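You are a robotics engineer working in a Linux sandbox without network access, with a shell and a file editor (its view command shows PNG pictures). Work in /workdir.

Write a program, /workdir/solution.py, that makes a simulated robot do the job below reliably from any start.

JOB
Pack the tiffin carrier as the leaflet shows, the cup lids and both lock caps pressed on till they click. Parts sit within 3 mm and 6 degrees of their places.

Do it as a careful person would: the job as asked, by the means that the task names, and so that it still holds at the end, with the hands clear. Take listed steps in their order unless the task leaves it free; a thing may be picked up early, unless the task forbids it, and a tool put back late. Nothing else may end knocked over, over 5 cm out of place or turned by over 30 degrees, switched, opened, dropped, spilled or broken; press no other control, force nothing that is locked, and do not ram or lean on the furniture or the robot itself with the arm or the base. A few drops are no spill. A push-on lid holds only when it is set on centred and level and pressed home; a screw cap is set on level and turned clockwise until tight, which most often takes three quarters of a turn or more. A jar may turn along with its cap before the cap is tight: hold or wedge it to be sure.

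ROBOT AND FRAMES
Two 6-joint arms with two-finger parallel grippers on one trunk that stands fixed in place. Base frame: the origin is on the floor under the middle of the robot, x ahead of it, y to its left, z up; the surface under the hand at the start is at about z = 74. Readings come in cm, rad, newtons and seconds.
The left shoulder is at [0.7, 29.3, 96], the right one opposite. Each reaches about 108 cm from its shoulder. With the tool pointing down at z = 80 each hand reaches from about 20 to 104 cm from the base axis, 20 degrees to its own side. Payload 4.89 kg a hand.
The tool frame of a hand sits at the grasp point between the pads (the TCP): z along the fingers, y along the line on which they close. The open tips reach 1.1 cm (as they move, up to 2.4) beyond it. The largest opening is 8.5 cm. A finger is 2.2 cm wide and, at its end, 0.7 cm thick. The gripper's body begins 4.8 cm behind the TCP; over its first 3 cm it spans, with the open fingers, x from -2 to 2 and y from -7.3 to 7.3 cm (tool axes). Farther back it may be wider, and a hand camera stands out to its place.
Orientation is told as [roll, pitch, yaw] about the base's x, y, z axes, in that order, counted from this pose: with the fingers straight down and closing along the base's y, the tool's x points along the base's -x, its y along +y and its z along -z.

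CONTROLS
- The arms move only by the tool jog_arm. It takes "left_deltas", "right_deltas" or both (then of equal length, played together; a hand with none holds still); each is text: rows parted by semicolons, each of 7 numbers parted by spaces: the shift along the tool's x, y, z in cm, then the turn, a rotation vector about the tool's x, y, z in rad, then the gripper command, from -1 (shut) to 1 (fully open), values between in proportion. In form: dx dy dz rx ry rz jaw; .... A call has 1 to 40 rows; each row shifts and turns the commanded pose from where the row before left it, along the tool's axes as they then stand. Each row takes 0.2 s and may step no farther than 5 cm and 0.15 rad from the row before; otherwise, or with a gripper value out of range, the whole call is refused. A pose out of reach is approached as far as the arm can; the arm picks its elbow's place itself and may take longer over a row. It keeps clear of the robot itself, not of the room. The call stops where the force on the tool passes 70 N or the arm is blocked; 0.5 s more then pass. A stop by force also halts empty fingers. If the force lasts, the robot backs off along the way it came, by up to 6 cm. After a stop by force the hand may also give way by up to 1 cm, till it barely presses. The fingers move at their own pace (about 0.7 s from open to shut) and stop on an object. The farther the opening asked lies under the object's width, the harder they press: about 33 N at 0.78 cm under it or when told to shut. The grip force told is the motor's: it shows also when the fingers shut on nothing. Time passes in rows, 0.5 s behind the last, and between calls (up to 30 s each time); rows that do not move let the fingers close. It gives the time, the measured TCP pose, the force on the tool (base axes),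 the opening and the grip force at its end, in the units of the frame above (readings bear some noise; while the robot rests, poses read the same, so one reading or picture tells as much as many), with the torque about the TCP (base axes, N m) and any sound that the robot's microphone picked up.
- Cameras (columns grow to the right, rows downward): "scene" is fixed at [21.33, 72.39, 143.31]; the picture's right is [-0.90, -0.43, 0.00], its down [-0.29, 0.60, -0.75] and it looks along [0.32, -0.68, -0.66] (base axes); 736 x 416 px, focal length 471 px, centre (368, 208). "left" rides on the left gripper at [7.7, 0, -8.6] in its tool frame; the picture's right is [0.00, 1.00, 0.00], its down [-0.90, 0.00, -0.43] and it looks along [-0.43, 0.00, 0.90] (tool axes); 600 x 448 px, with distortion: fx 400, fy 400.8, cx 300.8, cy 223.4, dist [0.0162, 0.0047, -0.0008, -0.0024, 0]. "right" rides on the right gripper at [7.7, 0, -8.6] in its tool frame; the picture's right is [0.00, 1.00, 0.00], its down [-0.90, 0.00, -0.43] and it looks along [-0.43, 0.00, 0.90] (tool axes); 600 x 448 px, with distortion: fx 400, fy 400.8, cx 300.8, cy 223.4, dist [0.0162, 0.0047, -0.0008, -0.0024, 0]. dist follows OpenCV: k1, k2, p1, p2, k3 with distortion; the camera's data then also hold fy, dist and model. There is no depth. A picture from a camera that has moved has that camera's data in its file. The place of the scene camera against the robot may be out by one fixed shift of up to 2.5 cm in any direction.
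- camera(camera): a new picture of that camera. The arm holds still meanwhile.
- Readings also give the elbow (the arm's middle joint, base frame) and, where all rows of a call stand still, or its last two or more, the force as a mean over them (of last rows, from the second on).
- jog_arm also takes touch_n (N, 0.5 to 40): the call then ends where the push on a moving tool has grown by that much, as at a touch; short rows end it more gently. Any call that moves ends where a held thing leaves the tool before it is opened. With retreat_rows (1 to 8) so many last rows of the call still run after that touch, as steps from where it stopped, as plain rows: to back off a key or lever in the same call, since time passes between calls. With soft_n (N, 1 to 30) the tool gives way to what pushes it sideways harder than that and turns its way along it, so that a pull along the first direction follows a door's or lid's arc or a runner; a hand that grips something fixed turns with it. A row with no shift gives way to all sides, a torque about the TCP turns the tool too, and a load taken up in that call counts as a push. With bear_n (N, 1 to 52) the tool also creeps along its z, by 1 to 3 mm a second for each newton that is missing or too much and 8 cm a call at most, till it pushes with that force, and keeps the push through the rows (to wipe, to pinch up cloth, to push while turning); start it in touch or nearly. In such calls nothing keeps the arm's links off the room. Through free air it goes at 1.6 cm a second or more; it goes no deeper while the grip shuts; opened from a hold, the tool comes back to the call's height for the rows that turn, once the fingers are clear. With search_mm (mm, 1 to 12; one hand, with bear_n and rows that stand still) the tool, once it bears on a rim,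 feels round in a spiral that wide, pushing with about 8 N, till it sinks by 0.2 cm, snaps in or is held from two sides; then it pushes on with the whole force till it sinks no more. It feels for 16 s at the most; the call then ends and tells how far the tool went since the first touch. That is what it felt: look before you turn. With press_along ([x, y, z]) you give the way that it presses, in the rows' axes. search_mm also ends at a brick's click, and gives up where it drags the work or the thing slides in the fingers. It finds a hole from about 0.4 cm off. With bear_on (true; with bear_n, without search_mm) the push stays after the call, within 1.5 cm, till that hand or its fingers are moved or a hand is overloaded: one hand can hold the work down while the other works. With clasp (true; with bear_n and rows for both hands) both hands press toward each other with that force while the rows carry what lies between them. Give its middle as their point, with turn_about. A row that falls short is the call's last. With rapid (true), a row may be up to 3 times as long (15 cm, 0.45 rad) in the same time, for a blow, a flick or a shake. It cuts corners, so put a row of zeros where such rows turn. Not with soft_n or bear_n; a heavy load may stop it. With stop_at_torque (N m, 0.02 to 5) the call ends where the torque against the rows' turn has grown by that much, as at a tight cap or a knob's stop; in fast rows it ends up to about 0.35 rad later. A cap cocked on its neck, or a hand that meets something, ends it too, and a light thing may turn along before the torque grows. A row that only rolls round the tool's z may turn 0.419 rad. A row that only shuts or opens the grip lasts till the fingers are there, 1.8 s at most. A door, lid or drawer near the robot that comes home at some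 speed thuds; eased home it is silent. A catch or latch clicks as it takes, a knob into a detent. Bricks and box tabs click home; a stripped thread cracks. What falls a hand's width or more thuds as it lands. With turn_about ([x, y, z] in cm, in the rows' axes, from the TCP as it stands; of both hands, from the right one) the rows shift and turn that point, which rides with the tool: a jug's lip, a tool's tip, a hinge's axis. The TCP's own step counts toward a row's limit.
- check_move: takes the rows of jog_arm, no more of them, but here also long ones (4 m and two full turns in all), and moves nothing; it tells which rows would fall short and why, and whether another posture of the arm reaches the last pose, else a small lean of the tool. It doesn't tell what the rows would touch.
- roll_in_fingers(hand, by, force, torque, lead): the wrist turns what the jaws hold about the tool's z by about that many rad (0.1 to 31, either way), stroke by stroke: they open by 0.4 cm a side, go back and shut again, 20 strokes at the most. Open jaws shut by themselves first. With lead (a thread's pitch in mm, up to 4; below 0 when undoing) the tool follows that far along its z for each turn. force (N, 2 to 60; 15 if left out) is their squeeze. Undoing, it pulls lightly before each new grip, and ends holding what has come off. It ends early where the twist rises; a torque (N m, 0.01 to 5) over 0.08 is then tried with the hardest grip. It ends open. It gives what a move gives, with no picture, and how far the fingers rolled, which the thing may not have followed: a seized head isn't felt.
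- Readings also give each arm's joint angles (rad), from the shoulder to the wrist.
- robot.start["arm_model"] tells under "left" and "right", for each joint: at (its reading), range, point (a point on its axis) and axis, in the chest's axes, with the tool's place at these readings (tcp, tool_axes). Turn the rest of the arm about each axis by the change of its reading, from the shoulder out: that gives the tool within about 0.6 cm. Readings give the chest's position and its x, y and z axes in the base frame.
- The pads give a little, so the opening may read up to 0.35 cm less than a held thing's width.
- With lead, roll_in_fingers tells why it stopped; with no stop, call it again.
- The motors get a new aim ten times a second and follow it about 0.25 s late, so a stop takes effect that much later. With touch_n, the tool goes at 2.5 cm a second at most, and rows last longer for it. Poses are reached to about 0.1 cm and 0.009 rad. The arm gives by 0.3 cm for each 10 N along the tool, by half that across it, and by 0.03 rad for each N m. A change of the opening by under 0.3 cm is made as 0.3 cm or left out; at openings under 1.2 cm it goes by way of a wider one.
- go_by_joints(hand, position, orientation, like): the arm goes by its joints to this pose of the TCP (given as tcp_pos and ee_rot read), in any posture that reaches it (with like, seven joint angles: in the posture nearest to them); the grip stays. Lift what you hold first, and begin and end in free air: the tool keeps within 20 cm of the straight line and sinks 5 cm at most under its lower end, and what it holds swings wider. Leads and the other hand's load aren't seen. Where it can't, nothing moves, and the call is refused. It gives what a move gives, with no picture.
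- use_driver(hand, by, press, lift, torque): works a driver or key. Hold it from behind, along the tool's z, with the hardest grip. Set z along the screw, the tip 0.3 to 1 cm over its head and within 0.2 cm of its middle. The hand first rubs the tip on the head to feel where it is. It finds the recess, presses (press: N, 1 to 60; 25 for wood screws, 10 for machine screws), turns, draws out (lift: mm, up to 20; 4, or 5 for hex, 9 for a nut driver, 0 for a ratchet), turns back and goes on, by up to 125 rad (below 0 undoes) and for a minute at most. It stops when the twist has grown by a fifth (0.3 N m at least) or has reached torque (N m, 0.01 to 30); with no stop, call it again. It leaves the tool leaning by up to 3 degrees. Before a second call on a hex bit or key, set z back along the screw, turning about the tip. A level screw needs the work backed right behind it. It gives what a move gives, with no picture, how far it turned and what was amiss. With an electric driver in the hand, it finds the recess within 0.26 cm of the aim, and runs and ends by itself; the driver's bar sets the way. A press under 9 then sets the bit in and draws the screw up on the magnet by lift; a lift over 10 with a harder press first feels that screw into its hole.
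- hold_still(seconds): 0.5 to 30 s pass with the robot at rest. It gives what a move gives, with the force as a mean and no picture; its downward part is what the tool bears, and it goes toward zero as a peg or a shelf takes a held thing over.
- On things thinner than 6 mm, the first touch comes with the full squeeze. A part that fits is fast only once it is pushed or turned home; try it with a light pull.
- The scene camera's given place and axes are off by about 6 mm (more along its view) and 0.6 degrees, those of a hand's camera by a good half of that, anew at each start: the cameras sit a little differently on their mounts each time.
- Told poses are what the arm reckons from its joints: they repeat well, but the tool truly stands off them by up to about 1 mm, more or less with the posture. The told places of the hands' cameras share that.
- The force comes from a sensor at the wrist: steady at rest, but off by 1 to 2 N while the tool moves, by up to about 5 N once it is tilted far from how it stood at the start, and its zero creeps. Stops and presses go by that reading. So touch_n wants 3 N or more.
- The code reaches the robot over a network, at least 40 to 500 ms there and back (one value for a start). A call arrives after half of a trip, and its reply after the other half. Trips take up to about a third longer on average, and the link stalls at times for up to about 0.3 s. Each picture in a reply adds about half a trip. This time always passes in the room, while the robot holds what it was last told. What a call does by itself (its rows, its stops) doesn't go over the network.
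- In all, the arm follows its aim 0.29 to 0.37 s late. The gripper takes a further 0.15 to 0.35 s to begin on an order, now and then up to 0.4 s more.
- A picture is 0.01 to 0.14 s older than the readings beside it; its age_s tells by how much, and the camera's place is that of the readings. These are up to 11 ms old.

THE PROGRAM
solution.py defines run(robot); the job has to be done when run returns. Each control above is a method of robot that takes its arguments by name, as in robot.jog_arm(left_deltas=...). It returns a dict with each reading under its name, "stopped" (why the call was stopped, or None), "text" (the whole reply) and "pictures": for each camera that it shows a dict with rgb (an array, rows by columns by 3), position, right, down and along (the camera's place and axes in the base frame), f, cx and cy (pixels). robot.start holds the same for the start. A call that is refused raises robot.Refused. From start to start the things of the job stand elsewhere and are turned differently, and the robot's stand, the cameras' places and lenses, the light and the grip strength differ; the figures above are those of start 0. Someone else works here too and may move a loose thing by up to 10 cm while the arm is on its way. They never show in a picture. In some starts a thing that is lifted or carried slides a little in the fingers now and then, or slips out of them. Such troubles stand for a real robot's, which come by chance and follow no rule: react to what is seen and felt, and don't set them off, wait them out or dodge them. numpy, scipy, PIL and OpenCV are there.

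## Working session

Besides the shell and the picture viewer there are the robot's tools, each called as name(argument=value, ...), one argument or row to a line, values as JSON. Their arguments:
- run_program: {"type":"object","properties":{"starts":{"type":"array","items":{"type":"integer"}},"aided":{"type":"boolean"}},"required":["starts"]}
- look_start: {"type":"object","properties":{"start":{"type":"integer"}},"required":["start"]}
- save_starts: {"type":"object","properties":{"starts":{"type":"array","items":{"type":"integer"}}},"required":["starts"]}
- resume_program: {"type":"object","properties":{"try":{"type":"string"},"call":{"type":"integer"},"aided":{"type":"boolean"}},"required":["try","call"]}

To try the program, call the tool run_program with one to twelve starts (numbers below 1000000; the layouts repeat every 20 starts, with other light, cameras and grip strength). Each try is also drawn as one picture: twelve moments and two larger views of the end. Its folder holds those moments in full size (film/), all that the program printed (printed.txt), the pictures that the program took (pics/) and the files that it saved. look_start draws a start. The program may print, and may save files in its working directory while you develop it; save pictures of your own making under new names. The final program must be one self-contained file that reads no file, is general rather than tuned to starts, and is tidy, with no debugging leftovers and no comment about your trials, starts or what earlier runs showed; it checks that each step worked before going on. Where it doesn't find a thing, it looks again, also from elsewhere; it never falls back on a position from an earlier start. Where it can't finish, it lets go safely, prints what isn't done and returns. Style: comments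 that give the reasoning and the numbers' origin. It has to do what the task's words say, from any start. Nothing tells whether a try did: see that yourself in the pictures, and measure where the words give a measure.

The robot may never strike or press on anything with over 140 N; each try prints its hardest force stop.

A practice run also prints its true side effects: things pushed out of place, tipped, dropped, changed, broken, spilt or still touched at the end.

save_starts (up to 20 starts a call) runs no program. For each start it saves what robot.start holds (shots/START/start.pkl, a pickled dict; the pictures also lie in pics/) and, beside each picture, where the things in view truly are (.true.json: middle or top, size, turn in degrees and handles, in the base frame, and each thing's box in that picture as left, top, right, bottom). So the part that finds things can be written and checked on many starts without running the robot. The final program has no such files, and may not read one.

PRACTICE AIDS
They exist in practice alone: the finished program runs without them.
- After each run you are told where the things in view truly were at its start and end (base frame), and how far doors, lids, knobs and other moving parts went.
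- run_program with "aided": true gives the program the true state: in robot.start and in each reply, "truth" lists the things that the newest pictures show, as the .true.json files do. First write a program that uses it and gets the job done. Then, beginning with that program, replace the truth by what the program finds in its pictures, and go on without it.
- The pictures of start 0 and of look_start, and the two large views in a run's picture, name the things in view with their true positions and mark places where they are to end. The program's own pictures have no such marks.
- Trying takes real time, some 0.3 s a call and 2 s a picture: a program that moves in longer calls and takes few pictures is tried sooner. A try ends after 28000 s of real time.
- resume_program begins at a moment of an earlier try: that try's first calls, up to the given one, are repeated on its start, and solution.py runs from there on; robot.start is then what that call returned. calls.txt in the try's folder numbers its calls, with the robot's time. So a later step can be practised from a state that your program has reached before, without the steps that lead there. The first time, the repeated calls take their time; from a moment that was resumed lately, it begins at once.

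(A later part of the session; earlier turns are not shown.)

run_program(
  starts=[301,302,303,304,305,306,307,308,309,310,316,317],
  aided=true,
)

```text
start 301: the program ran to its end; ended at 1643 s after 663 calls; force stops 0; side effects: none; picture: runs/043_start301/film.png
truly, at the start (base frame, cm): tiffin frame middle [69.5, -4.5, 84.4], turned -90.0 degrees; green tiffin tier middle [80.8, 37.7, 77.6], turned -51.0 degrees; cream tiffin tier middle [72.2, 15.2, 77.6], turned 96.0 degrees; pink tiffin tier middle [73.5, -23.0, 77.6], turned 0.0 degrees; dhal cup middle [57.7, 38.9, 76.5], turned -170.0 degrees; dhal cup middle [52.8, 10.5, 76.5], turned 168.0 degrees; roti parcel middle [52.3, 21.7, 76.6], turned -180.0 degrees; roti parcel middle [60.7, 14.0, 76.6], turned -90.0 degrees; vadai fritter middle [56.3, -45.7, 76.1], turned -61.0 degrees; vadai fritter middle [58.7, -30.0, 76.1], turned -88.0 degrees; vadai fritter middle [60.2, -20.5, 76.1], turned -90.0 degrees; vadai fritter middle [82.5, -11.3, 76.1], turned -109.0 degrees; tiffin cover middle [74.5, -40.3, 76.6], turned -90.0 degrees; tiffin handle middle [54.5, -4.5, 78.8], turned -90.0 degrees; orange cup lid middle [49.3, 38.2, 75.4], turned -41.0 degrees; orange cup lid middle [52.9, 28.6, 75.8], turned 83.0 degrees
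truly, at the end (base frame, cm): tiffin frame middle [69.5, -4.5, 84.4], turned -90.0 degrees; green tiffin tier middle [69.6, -4.4, 78.9], turned -90.0 degrees; cream tiffin tier middle [69.6, -4.5, 83.6], turned -90.0 degrees; pink tiffin tier middle [69.5, -4.5, 88.3], turned 91.0 degrees; roti parcel middle [72.1, -4.6, 83.1], turned 91.0 degrees; roti parcel middle [67.1, -4.5, 83.1], turned -89.0 degrees; vadai fritter middle [66.9, -1.9, 87.3], turned -95.0 degrees; vadai fritter middle [72.2, -7.1, 87.3], turned -125.0 degrees; vadai fritter middle [72.1, -1.8, 87.3], turned -57.0 degrees; vadai fritter middle [66.9, -7.2, 87.4], turned -78.0 degrees; tiffin cover middle [69.5, -4.4, 92.0], turned -71.0 degrees; tiffin handle middle [69.5, -4.4, 94.2], turned -89.0 degrees; brass lock cap middle [69.5, 3.5, 93.6], turned 147.0 degrees; brass lock cap middle [69.5, -12.5, 93.6], turned 170.0 degrees
Trying again: the lock cap was not where it was expected.
The tiffin carrier is packed.

start 302: the program ran to its end; ended at 2023 s after 708 calls; force stops 0; side effects: none; picture: runs/043_start302/film.png
truly, at the start (base frame, cm): tiffin frame middle [82.5, -7.8, 84.4], turned 173.0 degrees; green tiffin tier middle [90.2, 35.2, 77.5], turned -89.0 degrees; cream tiffin tier middle [88.5, 9.0, 77.6], turned 0.0 degrees; pink tiffin tier middle [88.5, -28.0, 77.6], turned 0.0 degrees; dhal cup middle [76.6, 33.3, 76.5], turned 26.0 degrees; dhal cup middle [77.2, 21.0, 76.5], turned 116.0 degrees; roti parcel middle [66.7, 6.0, 76.6], turned 57.0 degrees; roti parcel middle [75.7, 9.0, 76.6], turned -90.0 degrees; vadai fritter middle [68.0, -25.5, 76.1], turned -90.0 degrees; vadai fritter middle [73.9, -25.8, 76.1], turned 89.0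 degrees; vadai fritter middle [96.7, -48.2, 76.1], turned -55.0 degrees; vadai fritter middle [67.9, -49.5, 76.1], turned 77.0 degrees; tiffin cover middle [84.7, -44.4, 76.6], turned 90.0 degrees; tiffin handle middle [69.5, -9.5, 78.8], turned -90.0 degrees; orange cup lid middle [64.3, 39.3, 74.8], turned 166.0 degrees; orange cup lid middle [68.0, 24.0, 75.8], turned 170.0 degrees
truly, at the end (base frame, cm): tiffin frame middle [82.5, -7.8, 84.4], turned 173.0 degrees; green tiffin tier middle [82.6, -7.7, 78.9], turned 173.0 degrees; cream tiffin tier middle [82.6, -7.7, 83.6], turned -7.0 degrees; pink tiffin tier middle [82.5, -7.7, 88.3], turned -7.0 degrees; vadai fritter middle [80.1, -4.7, 87.3], turned -145.0 degrees; vadai fritter middle [85.4, -5.5, 87.3], turned 124.0 degrees; tiffin cover middle [82.5, -7.7, 92.0], turned 115.0 degrees; tiffin handle middle [82.4, -7.8, 94.2], turned 173.0 degrees; brass lock cap middle [74.6, -6.9, 93.6], turned 50.0 degrees; brass lock cap middle [90.4, -8.7, 93.6], turned -153.0 degrees
The tiffin carrier is packed.

start 303: the program ran to its end; ended at 1871 s after 724 calls; force stops 0; side effects: none; picture: runs/043_start303/film.png
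truly, at the start (base frame, cm): tiffin frame middle [82.7, -12.4, 84.4], turned -10.0 degrees; green tiffin tier middle [83.5, 26.0, 77.6], turned 0.0 degrees; cream tiffin tier middle [83.5, 9.0, 77.6], turned 0.0 degrees; pink tiffin tier middle [84.8, -29.7, 77.6], turned 178.0 degrees; dhal cup middle [79.8, 40.8, 75.5], turned -54.0 degrees; dhal cup middle [70.5, 21.5, 76.5], turned -90.0 degrees; roti parcel middle [60.0, 10.8, 76.6], turned -54.0 degrees; roti parcel middle [69.8, 7.4, 76.6], turned 79.0 degrees; vadai fritter middle [62.1, -43.9, 76.1], turned -31.0 degrees; vadai fritter middle [61.5, -51.5, 76.1], turned 105.0 degrees; vadai fritter middle [70.2, -25.5, 76.1], turned -90.0 degrees; vadai fritter middle [73.4, -41.5, 76.1], turned -154.0 degrees; tiffin cover middle [84.5, -45.3, 76.6], turned -90.0 degrees; tiffin handle middle [64.5, -9.5, 78.8], turned -90.0 degrees; orange cup lid middle [63.3, 30.0, 75.8], turned -90.0 degrees; orange cup lid middle [63.3, 21.0, 75.8], turned -90.0 degrees
truly, at the end (base frame, cm): tiffin frame middle [82.7, -12.4, 84.4], turned -11.0 degrees; green tiffin tier middle [82.8, -12.3, 78.9], turned -11.0 degrees; cream tiffin tier middle [82.8, -12.3, 83.6], turned -10.0 degrees; pink tiffin tier middle [82.7, -12.4, 88.3], turned 170.0 degrees; vadai fritter middle [85.8, -10.3, 87.3], turned 15.0 degrees; vadai fritter middle [84.9, -15.4, 87.3], turned -147.0 degrees; vadai fritter middle [80.5, -9.3, 87.3], turned 166.0 degrees; tiffin cover middle [82.7, -12.4, 92.0], turned -71.0 degrees; tiffin handle middle [82.7, -12.3, 94.2], turned 170.0 degrees; brass lock cap middle [90.6, -13.8, 93.6], turned -62.0 degrees
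Trying again: the cream tier was not where it was expected.
Trying again: the lock cap was not where it was expected.
The tiffin carrier is packed.

start 304: the program ran to its end; ended at 1588 s after 651 calls; force stops 0; side effects: none; picture: runs/043_start304/film.png
truly, at the start (base frame, cm): tiffin frame middle [77.5, -6.1, 84.4], turned -10.0 degrees; green tiffin tier middle [86.5, 33.4, 77.6], turned 140.0 degrees; cream tiffin tier middle [83.5, 14.0, 77.6], turned 0.0 degrees; pink tiffin tier middle [83.5, -23.0, 77.6], turned 0.0 degrees; dhal cup middle [70.5, 35.0, 76.5], turned -90.0 degrees; dhal cup middle [69.9, 47.1, 75.5], turned 106.0 degrees; roti parcel middle [64.0, 17.1, 76.6], turned 83.0 degrees; roti parcel middle [70.7, 14.0, 76.6], turned -90.0 degrees; vadai fritter middle [58.5, -2.0, 75.7], turned -136.0 degrees; vadai fritter middle [57.4, -40.2, 75.1], turned 92.0 degrees; vadai fritter middle [60.5, -20.7, 76.1], turned -113.0 degrees; vadai fritter middle [58.4, -30.2, 75.7], turned -71.0 degrees; tiffin cover middle [84.5, -40.3, 76.6], turned -90.0 degrees; tiffin handle middle [64.5, -4.5, 78.8], turned -90.0 degrees; orange cup lid middle [58.5, 34.4, 75.5], turned 177.0 degrees; orange cup lid middle [68.5, 27.9, 75.8], turned 176.0 degrees
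truly, at the end (base frame, cm): tiffin frame middle [77.5, -6.0, 84.4], turned -10.0 degrees; green tiffin tier middle [77.5, -6.0, 78.9], turned 170.0 degrees; cream tiffin tier middle [77.5, -5.9, 83.6], turned -10.0 degrees; pink tiffin tier middle [77.5, -6.1, 88.3], turned -10.0 degrees; roti parcel middle [77.0, -8.4, 83.1], turned -9.0 degrees; roti parcel middle [77.8, -3.5, 83.1], turned -9.0 degrees; tiffin cover middle [77.5, -6.1, 92.0], turned -57.0 degrees; tiffin handle middle [77.6, -6.0, 94.2], turned -10.0 degrees; brass lock cap middle [85.4, -7.4, 93.6], turned -72.0 degrees; brass lock cap middle [69.7, -4.7, 93.6], turned -179.0 degrees
Trying again: the roti parcel does not sit right.
The tiffin carrier is packed.

start 305: the program ran to its end; ended at 1916 s after 697 calls; force stops 0; side effects: none; picture: runs/043_start305/film.png
truly, at the start (base frame, cm): tiffin frame middle [70.0, 3.5, 84.4], turned -89.0 degrees; green tiffin tier middle [78.1, 45.7, 77.6], turned -85.0 degrees; cream tiffin tier middle [73.6, 22.1, 77.6], turned 1.0 degrees; pink tiffin tier middle [74.5, -14.9, 77.6], turned 1.0 degrees; dhal cup middle [48.2, 43.5, 76.3], turned -5.0 degrees; dhal cup middle [51.7, 21.1, 76.5], turned 141.0 degrees; roti parcel middle [48.8, 11.2, 76.3], turned 83.0 degrees; roti parcel middle [60.9, 23.1, 76.6], turned -92.0 degrees; vadai fritter middle [53.1, -14.1, 76.1], turned -162.0 degrees; vadai fritter middle [61.1, -12.7, 76.1], turned -89.0 degrees; vadai fritter middle [61.4, -25.0, 76.1], turned -73.0 degrees; tiffin cover middle [75.9, -32.2, 76.6], turned -89.0 degrees; tiffin handle middle [55.0, 3.1, 78.8], turned -89.0 degrees; orange cup lid middle [65.5, 34.6, 75.8], turned 93.0 degrees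; orange cup lid middle [49.8, 31.6, 75.8], turned -168.0 degrees; brass lock cap middle [50.3, -5.4, 75.8], turned 71.0 degrees
truly, at the end (base frame, cm): tiffin frame middle [70.0, 3.5, 84.4], turned -89.0 degrees; green tiffin tier middle [70.0, 3.6, 78.9], turned 91.0 degrees; cream tiffin tier middle [73.6, 22.0, 77.6], turned 2.0 degrees; pink tiffin tier middle [74.5, -14.9, 77.6], turned 1.0 degrees; dhal cup middle [73.3, 3.7, 78.3], turned -68.0 degrees; dhal cup middle [74.9, 18.2, 77.0], turned -77.0 degrees; roti parcel middle [48.8, 11.2, 76.3], turned 83.0 degrees; roti parcel middle [60.9, 23.1, 76.6], turned -92.0 degrees; vadai fritter middle [53.1, -14.1, 76.1], turned -162.0 degrees; vadai fritter middle [50.9, -28.8, 76.1], turned 103.0 degrees; vadai fritter middle [61.1, -12.7, 76.1], turned -89.0 degrees; vadai fritter middle [61.4, -25.0, 76.1], turned -73.0 degrees; tiffin cover middle [75.9, -32.2, 76.6], turned -89.0 degrees; tiffin handle middle [55.0, 3.1, 78.8], turned -89.0 degrees; orange cup lid middle [65.5, 34.6, 75.8], turned 93.0 degrees; orange cup lid middle [49.8, 31.6, 75.8], turned -168.0 degrees
Trying again: the dhal cup was not where it was expected.
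Trying again: the dhal cup was not where it was expected.
Trying again: the dhal cup was not where it was expected.
Trying again: the dhal cup was not where it was expected.
Trying again: the dhal cup was not where it was expected.
Trying again: the dhal cup was not where it was expected.
Trying again: the dhal cup was not where it was expected.
Trying again: the dhal cup was not where it was expected.
Trying again: the dhal cup was not where it was expected.
Trying again: the dhal cup was not where it was expected.
Trying again: the dhal cup was not where it was expected.
Trying again: the dhal cup was not where it was expected.
Trying again: the dhal cup was not where it was expected.
Trying again: the dhal cup was not where it was expected.
Trying again: the dhal cup was not where it was expected.
Trying again: the dhal cup was not where it was expected.
Trying again: the dhal cup was not where it was expected.
Giving up: the dhal cup could not be packed. Not packed: 1 dhal cup, 2 cup lid, 1 cream tier, 2 roti parcel, 1 pink tier, 4 vadai, 1 cover, 1 handle, 2 lock cap.

start 306: the program ran to its end; ended at 1676 s after 636 calls; force stops 0; side effects: none; picture: runs/043_start306/film.png
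truly, at the start (base frame, cm): tiffin frame middle [79.5, 5.5, 84.4], turned -90.0 degrees; green tiffin tier middle [85.5, 43.6, 77.6], turned 53.0 degrees; cream tiffin tier middle [83.5, 24.0, 77.6], turned 0.0 degrees; pink tiffin tier middle [83.5, -13.0, 77.6], turned 0.0 degrees; dhal cup middle [63.4, 33.7, 76.5], turned 6.0 degrees; dhal cup middle [70.5, 36.5, 76.5], turned -90.0 degrees; roti parcel middle [63.5, 24.0, 76.6], turned -90.0 degrees; roti parcel middle [70.7, 24.0, 76.6], turned -90.0 degrees; vadai fritter middle [58.3, -23.2, 75.6], turned -86.0 degrees; vadai fritter middle [60.2, -33.2, 76.1], turned 160.0 degrees; vadai fritter middle [59.8, 6.3, 76.1], turned -96.0 degrees; vadai fritter middle [57.4, -4.3, 75.1], turned 37.0 degrees; tiffin cover middle [84.5, -30.3, 76.6], turned -90.0 degrees; tiffin handle middle [64.5, 5.5, 78.8], turned -90.0 degrees; orange cup lid middle [67.5, 48.4, 75.8], turned 85.0 degrees; orange cup lid middle [66.1, 58.1, 74.8], turned 83.0 degrees
truly, at the end (base frame, cm): tiffin frame middle [79.6, 5.6, 84.4], turned -89.0 degrees; green tiffin tier middle [79.5, 5.6, 78.9], turned -88.0 degrees; cream tiffin tier middle [79.7, 5.6, 83.6], turned 92.0 degrees; pink tiffin tier middle [79.7, 5.6, 88.3], turned -88.0 degrees; tiffin cover middle [79.7, 5.6, 92.0], turned -61.0 degrees; tiffin handle middle [79.7, 5.7, 94.2], turned -88.0 degrees; brass lock cap middle [79.4, 13.6, 93.6], turned 150.0 degrees; brass lock cap middle [79.8, -2.4, 93.6], turned -138.0 degrees
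The tiffin carrier is packed.

start 307: the program ran to its end; ended at 2002 s after 685 calls; force stops 0; side effects: none; picture: runs/043_start307/film.png
truly, at the start (base frame, cm): tiffin frame middle [75.1, -3.8, 84.4], turned -89.0 degrees; green tiffin tier middle [78.4, 31.7, 77.6], turned 1.0 degrees; cream tiffin tier middle [82.2, 16.0, 77.6], turned -3.0 degrees; pink tiffin tier middle [79.4, -22.3, 77.6], turned 1.0 degrees; dhal cup middle [65.3, 35.5, 76.5], turned -89.0 degrees; dhal cup middle [65.5, 27.0, 76.5], turned -89.0 degrees; roti parcel middle [55.7, 15.7, 76.6], turned 36.0 degrees; roti parcel middle [66.8, 16.8, 76.6], turned -138.0 degrees; vadai fritter middle [53.6, -1.6, 75.6], turned -64.0 degrees; vadai fritter middle [56.5, -32.6, 76.1], turned -84.0 degrees; vadai fritter middle [59.0, -24.2, 76.1], turned 171.0 degrees; vadai fritter middle [66.2, -27.5, 76.1], turned -89.0 degrees; tiffin cover middle [80.7, -39.5, 76.6], turned -89.0 degrees; tiffin handle middle [60.1, -4.1, 78.8], turned -89.0 degrees; orange cup lid middle [56.3, 41.0, 75.4], turned 161.0 degrees; orange cup lid middle [54.8, 25.9, 75.8], turned -66.0 degrees
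truly, at the end (base frame, cm): tiffin frame middle [75.1, -3.8, 84.4], turned -89.0 degrees; green tiffin tier middle [75.0, -3.9, 78.9], turned 91.0 degrees; cream tiffin tier middle [75.1, -3.8, 83.6], turned -89.0 degrees; pink tiffin tier middle [75.1, -3.9, 88.3], turned -89.0 degrees; tiffin cover middle [75.1, -3.8, 92.0], turned -58.0 degrees; tiffin handle middle [75.1, -3.8, 94.2], turned -89.0 degrees; brass lock cap middle [74.9, 4.2, 93.6], turned 159.0 degrees; brass lock cap middle [75.2, -11.8, 93.6], turned -92.0 degrees
Trying again: the fingers did not get hold of the dhal cup.
Trying again: the dhal cup was not where it was expected.
The tiffin carrier is packed.

start 308: the program ran to its end; ended at 1817 s after 700 calls; force stops 0; side effects: none; picture: runs/043_start308/film.png
truly, at the start (base frame, cm): tiffin frame middle [79.5, -9.5, 84.4], turned -90.0 degrees; green tiffin tier middle [92.6, 25.9, 77.6], turned 179.0 degrees; cream tiffin tier middle [83.5, 9.0, 77.6], turned 0.0 degrees; pink tiffin tier middle [83.5, -28.0, 77.6], turned 0.0 degrees; dhal cup middle [81.1, 41.9, 75.5], turned -30.0 degrees; dhal cup middle [72.7, 28.2, 76.5], turned 63.0 degrees; roti parcel middle [64.4, 18.3, 76.6], turned -10.0 degrees; roti parcel middle [70.7, 9.0, 76.6], turned -90.0 degrees; vadai fritter middle [58.1, -46.0, 75.6], turned 179.0 degrees; vadai fritter middle [69.9, -40.4, 76.1], turned 149.0 degrees; vadai fritter middle [57.8, -13.3, 75.5], turned 38.0 degrees; vadai fritter middle [70.2, -33.0, 76.1], turned -90.0 degrees; tiffin cover middle [83.1, -46.1, 76.6], turned -162.0 degrees; tiffin handle middle [64.5, -9.5, 78.8], turned -90.0 degrees; orange cup lid middle [61.8, 36.7, 75.3], turned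 -171.0 degrees; orange cup lid middle [63.3, 26.9, 75.8], turned 180.0 degrees
truly, at the end (base frame, cm): tiffin frame middle [79.5, -9.5, 84.4], turned -90.0 degrees; green tiffin tier middle [79.5, -9.6, 78.9], turned 91.0 degrees; cream tiffin tier middle [79.6, -9.5, 83.6], turned 90.0 degrees; pink tiffin tier middle [79.6, -9.5, 88.3], turned -89.0 degrees; vadai fritter middle [76.8, -12.2, 87.3], turned -148.0 degrees; vadai fritter middle [82.2, -12.1, 87.3], turned -135.0 degrees; tiffin cover middle [79.6, -9.5, 92.0], turned -134.0 degrees; tiffin handle middle [79.5, -9.5, 94.2], turned -89.0 degrees; brass lock cap middle [79.4, -1.5, 93.6], turned 147.0 degrees; brass lock cap middle [79.6, -17.5, 93.6], turned -120.0 degrees
Trying again: the vadai does not sit right.
The tiffin carrier is packed.

start 309: the program ran to its end; ended at 1795 s after 696 calls; force stops 0; side effects: none; picture: runs/043_start309/film.png
truly, at the start (base frame, cm): tiffin frame middle [75.8, 13.4, 84.4], turned 0.0 degrees; green tiffin tier middle [83.4, 51.1, 77.6], turned 116.0 degrees; cream tiffin tier middle [78.5, 29.0, 77.6], turned 0.0 degrees; pink tiffin tier middle [78.5, -8.0, 77.6], turned 0.0 degrees; dhal cup middle [65.5, 50.0, 76.5], turned -90.0 degrees; dhal cup middle [65.5, 41.5, 76.5], turned -90.0 degrees; roti parcel middle [53.4, 27.4, 76.4], turned 78.0 degrees; roti parcel middle [65.7, 29.0, 76.6], turned -90.0 degrees; vadai fritter middle [53.7, 7.9, 75.7], turned -17.0 degrees; vadai fritter middle [52.5, -29.5, 75.3], turned -133.0 degrees; vadai fritter middle [60.9, -27.6, 76.1], turned -108.0 degrees; vadai fritter middle [55.2, -11.6, 76.1], turned 166.0 degrees; tiffin cover middle [79.5, -25.3, 76.6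], turned -90.0 degrees; tiffin handle middle [59.5, 10.5, 78.8], turned -90.0 degrees; orange cup lid middle [56.3, 53.8, 75.6], turned 9.0 degrees; orange cup lid middle [54.8, 43.5, 75.8], turned 155.0 degrees
truly, at the end (base frame, cm): tiffin frame middle [75.8, 13.4, 84.4], turned 0.0 degrees; green tiffin tier middle [75.8, 13.4, 78.9], turned -180.0 degrees; cream tiffin tier middle [75.8, 13.5, 83.6], turned 0.0 degrees; pink tiffin tier middle [75.8, 13.5, 88.3], turned -1.0 degrees; tiffin cover middle [75.8, 13.4, 92.0], turned -64.0 degrees; tiffin handle middle [75.8, 13.5, 94.2], turned 0.0 degrees; brass lock cap middle [83.8, 13.3, 93.6], turned 75.0 degrees; brass lock cap middle [67.8, 13.5, 93.6], turned -141.0 degrees
The tiffin carrier is packed.

start 310: the program ran to its end; ended at 1617 s after 663 calls; force stops 0; side effects: none; picture: runs/043_start310/film.png
truly, at the start (base frame, cm): tiffin frame middle [63.5, -9.9, 84.4], turned -90.0 degrees; green tiffin tier middle [73.1, 31.2, 77.6], turned 41.0 degrees; cream tiffin tier middle [67.6, 8.6, 77.6], turned 0.0 degrees; pink tiffin tier middle [67.5, -28.4, 77.6], turned 0.0 degrees; dhal cup middle [54.6, 29.6, 76.5], turned -90.0 degrees; dhal cup middle [49.2, 40.0, 75.5], turned -168.0 degrees; roti parcel middle [46.4, 4.3, 76.6], turned 176.0 degrees; roti parcel middle [54.8, 8.6, 76.6], turned -90.0 degrees; vadai fritter middle [46.3, -39.3, 76.1], turned 165.0 degrees; vadai fritter middle [75.4, -14.4, 76.1], turned -29.0 degrees; vadai fritter middle [42.4, -11.0, 75.6], turned 140.0 degrees; vadai fritter middle [50.5, -28.1, 76.1], turned 134.0 degrees; tiffin cover middle [68.5, -45.7, 76.6], turned -90.0 degrees; tiffin handle middle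 [48.5, -9.9, 78.8], turned -90.0 degrees; orange cup lid middle [46.3, 11.8, 75.8], turned -174.0 degrees; orange cup lid middle [52.5, 20.8, 75.8], turned -143.0 degrees
truly, at the end (base frame, cm): tiffin frame middle [63.6, -9.9, 84.4], turned -90.0 degrees; green tiffin tier middle [63.6, -9.8, 78.9], turned -90.0 degrees; cream tiffin tier middle [63.6, -9.9, 83.6], turned 91.0 degrees; pink tiffin tier middle [63.6, -10.0, 88.3], turned 91.0 degrees; dhal cup middle [66.9, -9.8, 78.3], turned -94.0 degrees; dhal cup middle [60.3, -9.8, 78.3], turned 174.0 degrees; roti parcel middle [61.2, -9.8, 83.1], turned 91.0 degrees; vadai fritter middle [66.2, -7.2, 87.3], turned -103.0 degrees; tiffin cover middle [63.6, -9.9, 92.0], turned -58.0 degrees; tiffin handle middle [63.5, -10.0, 94.2], turned -89.0 degrees; orange cup lid middle [66.9, -9.8, 79.6], turned -126.0 degrees; brass lock cap middle [63.5, -1.9, 93.6], turned -22.0 degrees
Trying again: the cup lid does not sit right.
Trying again: the roti parcel slipped out of the fingers.
Trying again: the lock cap was not where it was expected.
The tiffin carrier is packed.

start 316: the program ran to its end; ended at 1929 s after 738 calls; force stops 0; side effects: none; picture: runs/043_start316/film.png
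truly, at the start (base frame, cm): tiffin frame middle [84.5, 5.5, 84.4], turned -90.0 degrees; green tiffin tier middle [91.0, 50.5, 77.5], turned 56.0 degrees; cream tiffin tier middle [88.5, 24.0, 77.6], turned 0.0 degrees; pink tiffin tier middle [88.5, -13.0, 77.6], turned 0.0 degrees; dhal cup middle [75.3, 57.2, 75.5], turned 10.0 degrees; dhal cup middle [75.5, 36.5, 76.5], turned -90.0 degrees; roti parcel middle [66.8, 20.1, 76.6], turned 16.0 degrees; roti parcel middle [75.7, 24.0, 76.6], turned -90.0 degrees; vadai fritter middle [62.6, -4.6, 75.4], turned -99.0 degrees; vadai fritter middle [63.7, -24.6, 75.7], turned -88.0 degrees; vadai fritter middle [68.9, -12.5, 76.1], turned 25.0 degrees; vadai fritter middle [62.8, 9.6, 75.5], turned -10.0 degrees; tiffin cover middle [89.5, -30.3, 76.6], turned -90.0 degrees; tiffin handle middle [69.5, 5.5, 78.8], turned -90.0 degrees; orange cup lid middle [65.3, 55.0, 74.8], turned 72.0 degrees; orange cup lid middle [63.7, 38.2, 75.6], turned 167.0 degrees
truly, at the end (base frame, cm): tiffin frame middle [84.5, 5.5, 84.4], turned -90.0 degrees; green tiffin tier middle [84.6, 5.5, 78.9], turned 90.0 degrees; cream tiffin tier middle [84.5, 5.6, 83.6], turned 90.0 degrees; pink tiffin tier middle [84.6, 5.6, 88.3], turned -90.0 degrees; tiffin cover middle [84.6, 5.5, 92.0], turned -65.0 degrees; tiffin handle middle [84.6, 5.5, 94.2], turned -90.0 degrees; brass lock cap middle [84.5, -2.5, 93.6], turned -130.0 degrees; brass lock cap middle [84.5, 13.5, 93.6], turned 165.0 degrees
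Trying again: the fingers did not get hold of the dhal cup.
Trying again: the dhal cup was not where it was expected.
Trying again: the cream tier slipped out of the fingers.
Trying again: the roti parcel slipped out of the fingers.
The tiffin carrier is packed.

start 317: the program ran to its end; ended at 1743 s after 667 calls; force stops 0; side effects: none; picture: runs/043_start317/film.png
truly, at the start (base frame, cm): tiffin frame middle [80.8, 10.0, 84.4], turned -90.0 degrees; green tiffin tier middle [91.8, 51.3, 77.6], turned -80.0 degrees; cream tiffin tier middle [84.8, 28.5, 77.6], turned 0.0 degrees; pink tiffin tier middle [84.9, -8.5, 77.6], turned 0.0 degrees; dhal cup middle [71.7, 49.4, 76.5], turned -90.0 degrees; dhal cup middle [71.7, 40.9, 76.5], turned -90.0 degrees; roti parcel middle [64.8, 28.4, 76.6], turned -90.0 degrees; roti parcel middle [72.0, 28.4, 76.6], turned -90.0 degrees; vadai fritter middle [72.2, -6.1, 76.1], turned 7.0 degrees; vadai fritter middle [67.4, -16.5, 76.1], turned -18.0 degrees; vadai fritter middle [75.6, -27.0, 76.1], turned 4.0 degrees; vadai fritter middle [58.1, 1.5, 75.1], turned 38.0 degrees; tiffin cover middle [86.0, -25.8, 76.6], turned -90.0 degrees; tiffin handle middle [65.8, 9.9, 78.8], turned -90.0 degrees; orange cup lid middle [70.4, 63.0, 74.8], turned 180.0 degrees; orange cup lid middle [61.0, 37.9, 75.8], turned 109.0 degrees
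truly, at the end (base frame, cm): tiffin frame middle [80.8, 10.0, 84.4], turned -90.0 degrees; green tiffin tier middle [80.8, 10.0, 78.9], turned -90.0 degrees; cream tiffin tier middle [80.8, 9.9, 83.6], turned 90.0 degrees; pink tiffin tier middle [80.8, 9.9, 88.3], turned -90.0 degrees; tiffin cover middle [80.8, 9.9, 92.0], turned -65.0 degrees; tiffin handle middle [80.8, 9.9, 94.2], turned -90.0 degrees; brass lock cap middle [80.8, 18.0, 93.6], turned 165.0 degrees
Trying again: the dhal cup was not where it was expected.
The tiffin carrier is packed.
```

```bash
cd /workdir; ls; wc -l src/*; cat lk.sh lg.sh mk.sh; ls -d tries/043* 2>/dev/null | head -20; ls -d */043* | head -20
```

```text
bak
dev
lg.sh
lk.sh
mk.sh
out
pics
runs
shots
solution.py
src
start0
tools
    10 src/00_head.py
    91 src/10_geometry.py
   498 src/20_parts.py
   317 src/30_vision.py
   207 src/40_arm.py
   148 src/50_room.py
   373 src/60_bench.py
   548 src/70_job.py
  2192 total
#!/bin/sh
# lk.sh run start FROMPATTERN TOPATTERN [width]
awk -v a="ATTEMPT $3" -v b="ATTEMPT $4" 'index($0,a){f=1} index($0,b){f=0} f' /workdir/runs/$1_start$2/log.txt | sed -e 's/the force on the tool changed by as much as was asked; the *c* *o*/touch /' -e "s/jog {'touch_n': 4.0} stopped in //" -e 's/ hand)//' -e 's/  */ /g' -e 's/\[ /[/g' -e 's/ \]/]/g' -e 's/ None tcp/ tcp/' -e 's/the commanded pose is now the measured one//' | cut -c1-${5:-150}
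#!/bin/sh
# lg.sh run start from to
awk -v a=$3 -v b=$4 '{n=substr($1,2)+0} n>=a && n<=b' /workdir/runs/$1_start$2/log.txt | sed -e 's/the force on the tool changed by as much as was asked; the *c* *o*/touch /' -e "s/jog {'touch_n': 4.0} stopped in //" -e 's/ hand)//' -e 's/  */ /g' -e 's/\[ /[/g' -e 's/ \]/]/g' -e 's/ None tcp/ tcp/' -e 's/the commanded pose is now the measured one//' | cut -c1-${5:-170}
#!/bin/sh
cd /workdir; cat src/*.py $1 > solution.py; python -c "compile(open('solution.py').read(),'s','exec')"; python -m pyflakes solution.py 2>/dev/null | head
runs/043_start301
runs/043_start302
runs/043_start303
runs/043_start304
runs/043_start305
runs/043_start306
runs/043_start307
runs/043_start308
runs/043_start309
runs/043_start310
runs/043_start316
runs/043_start317
```

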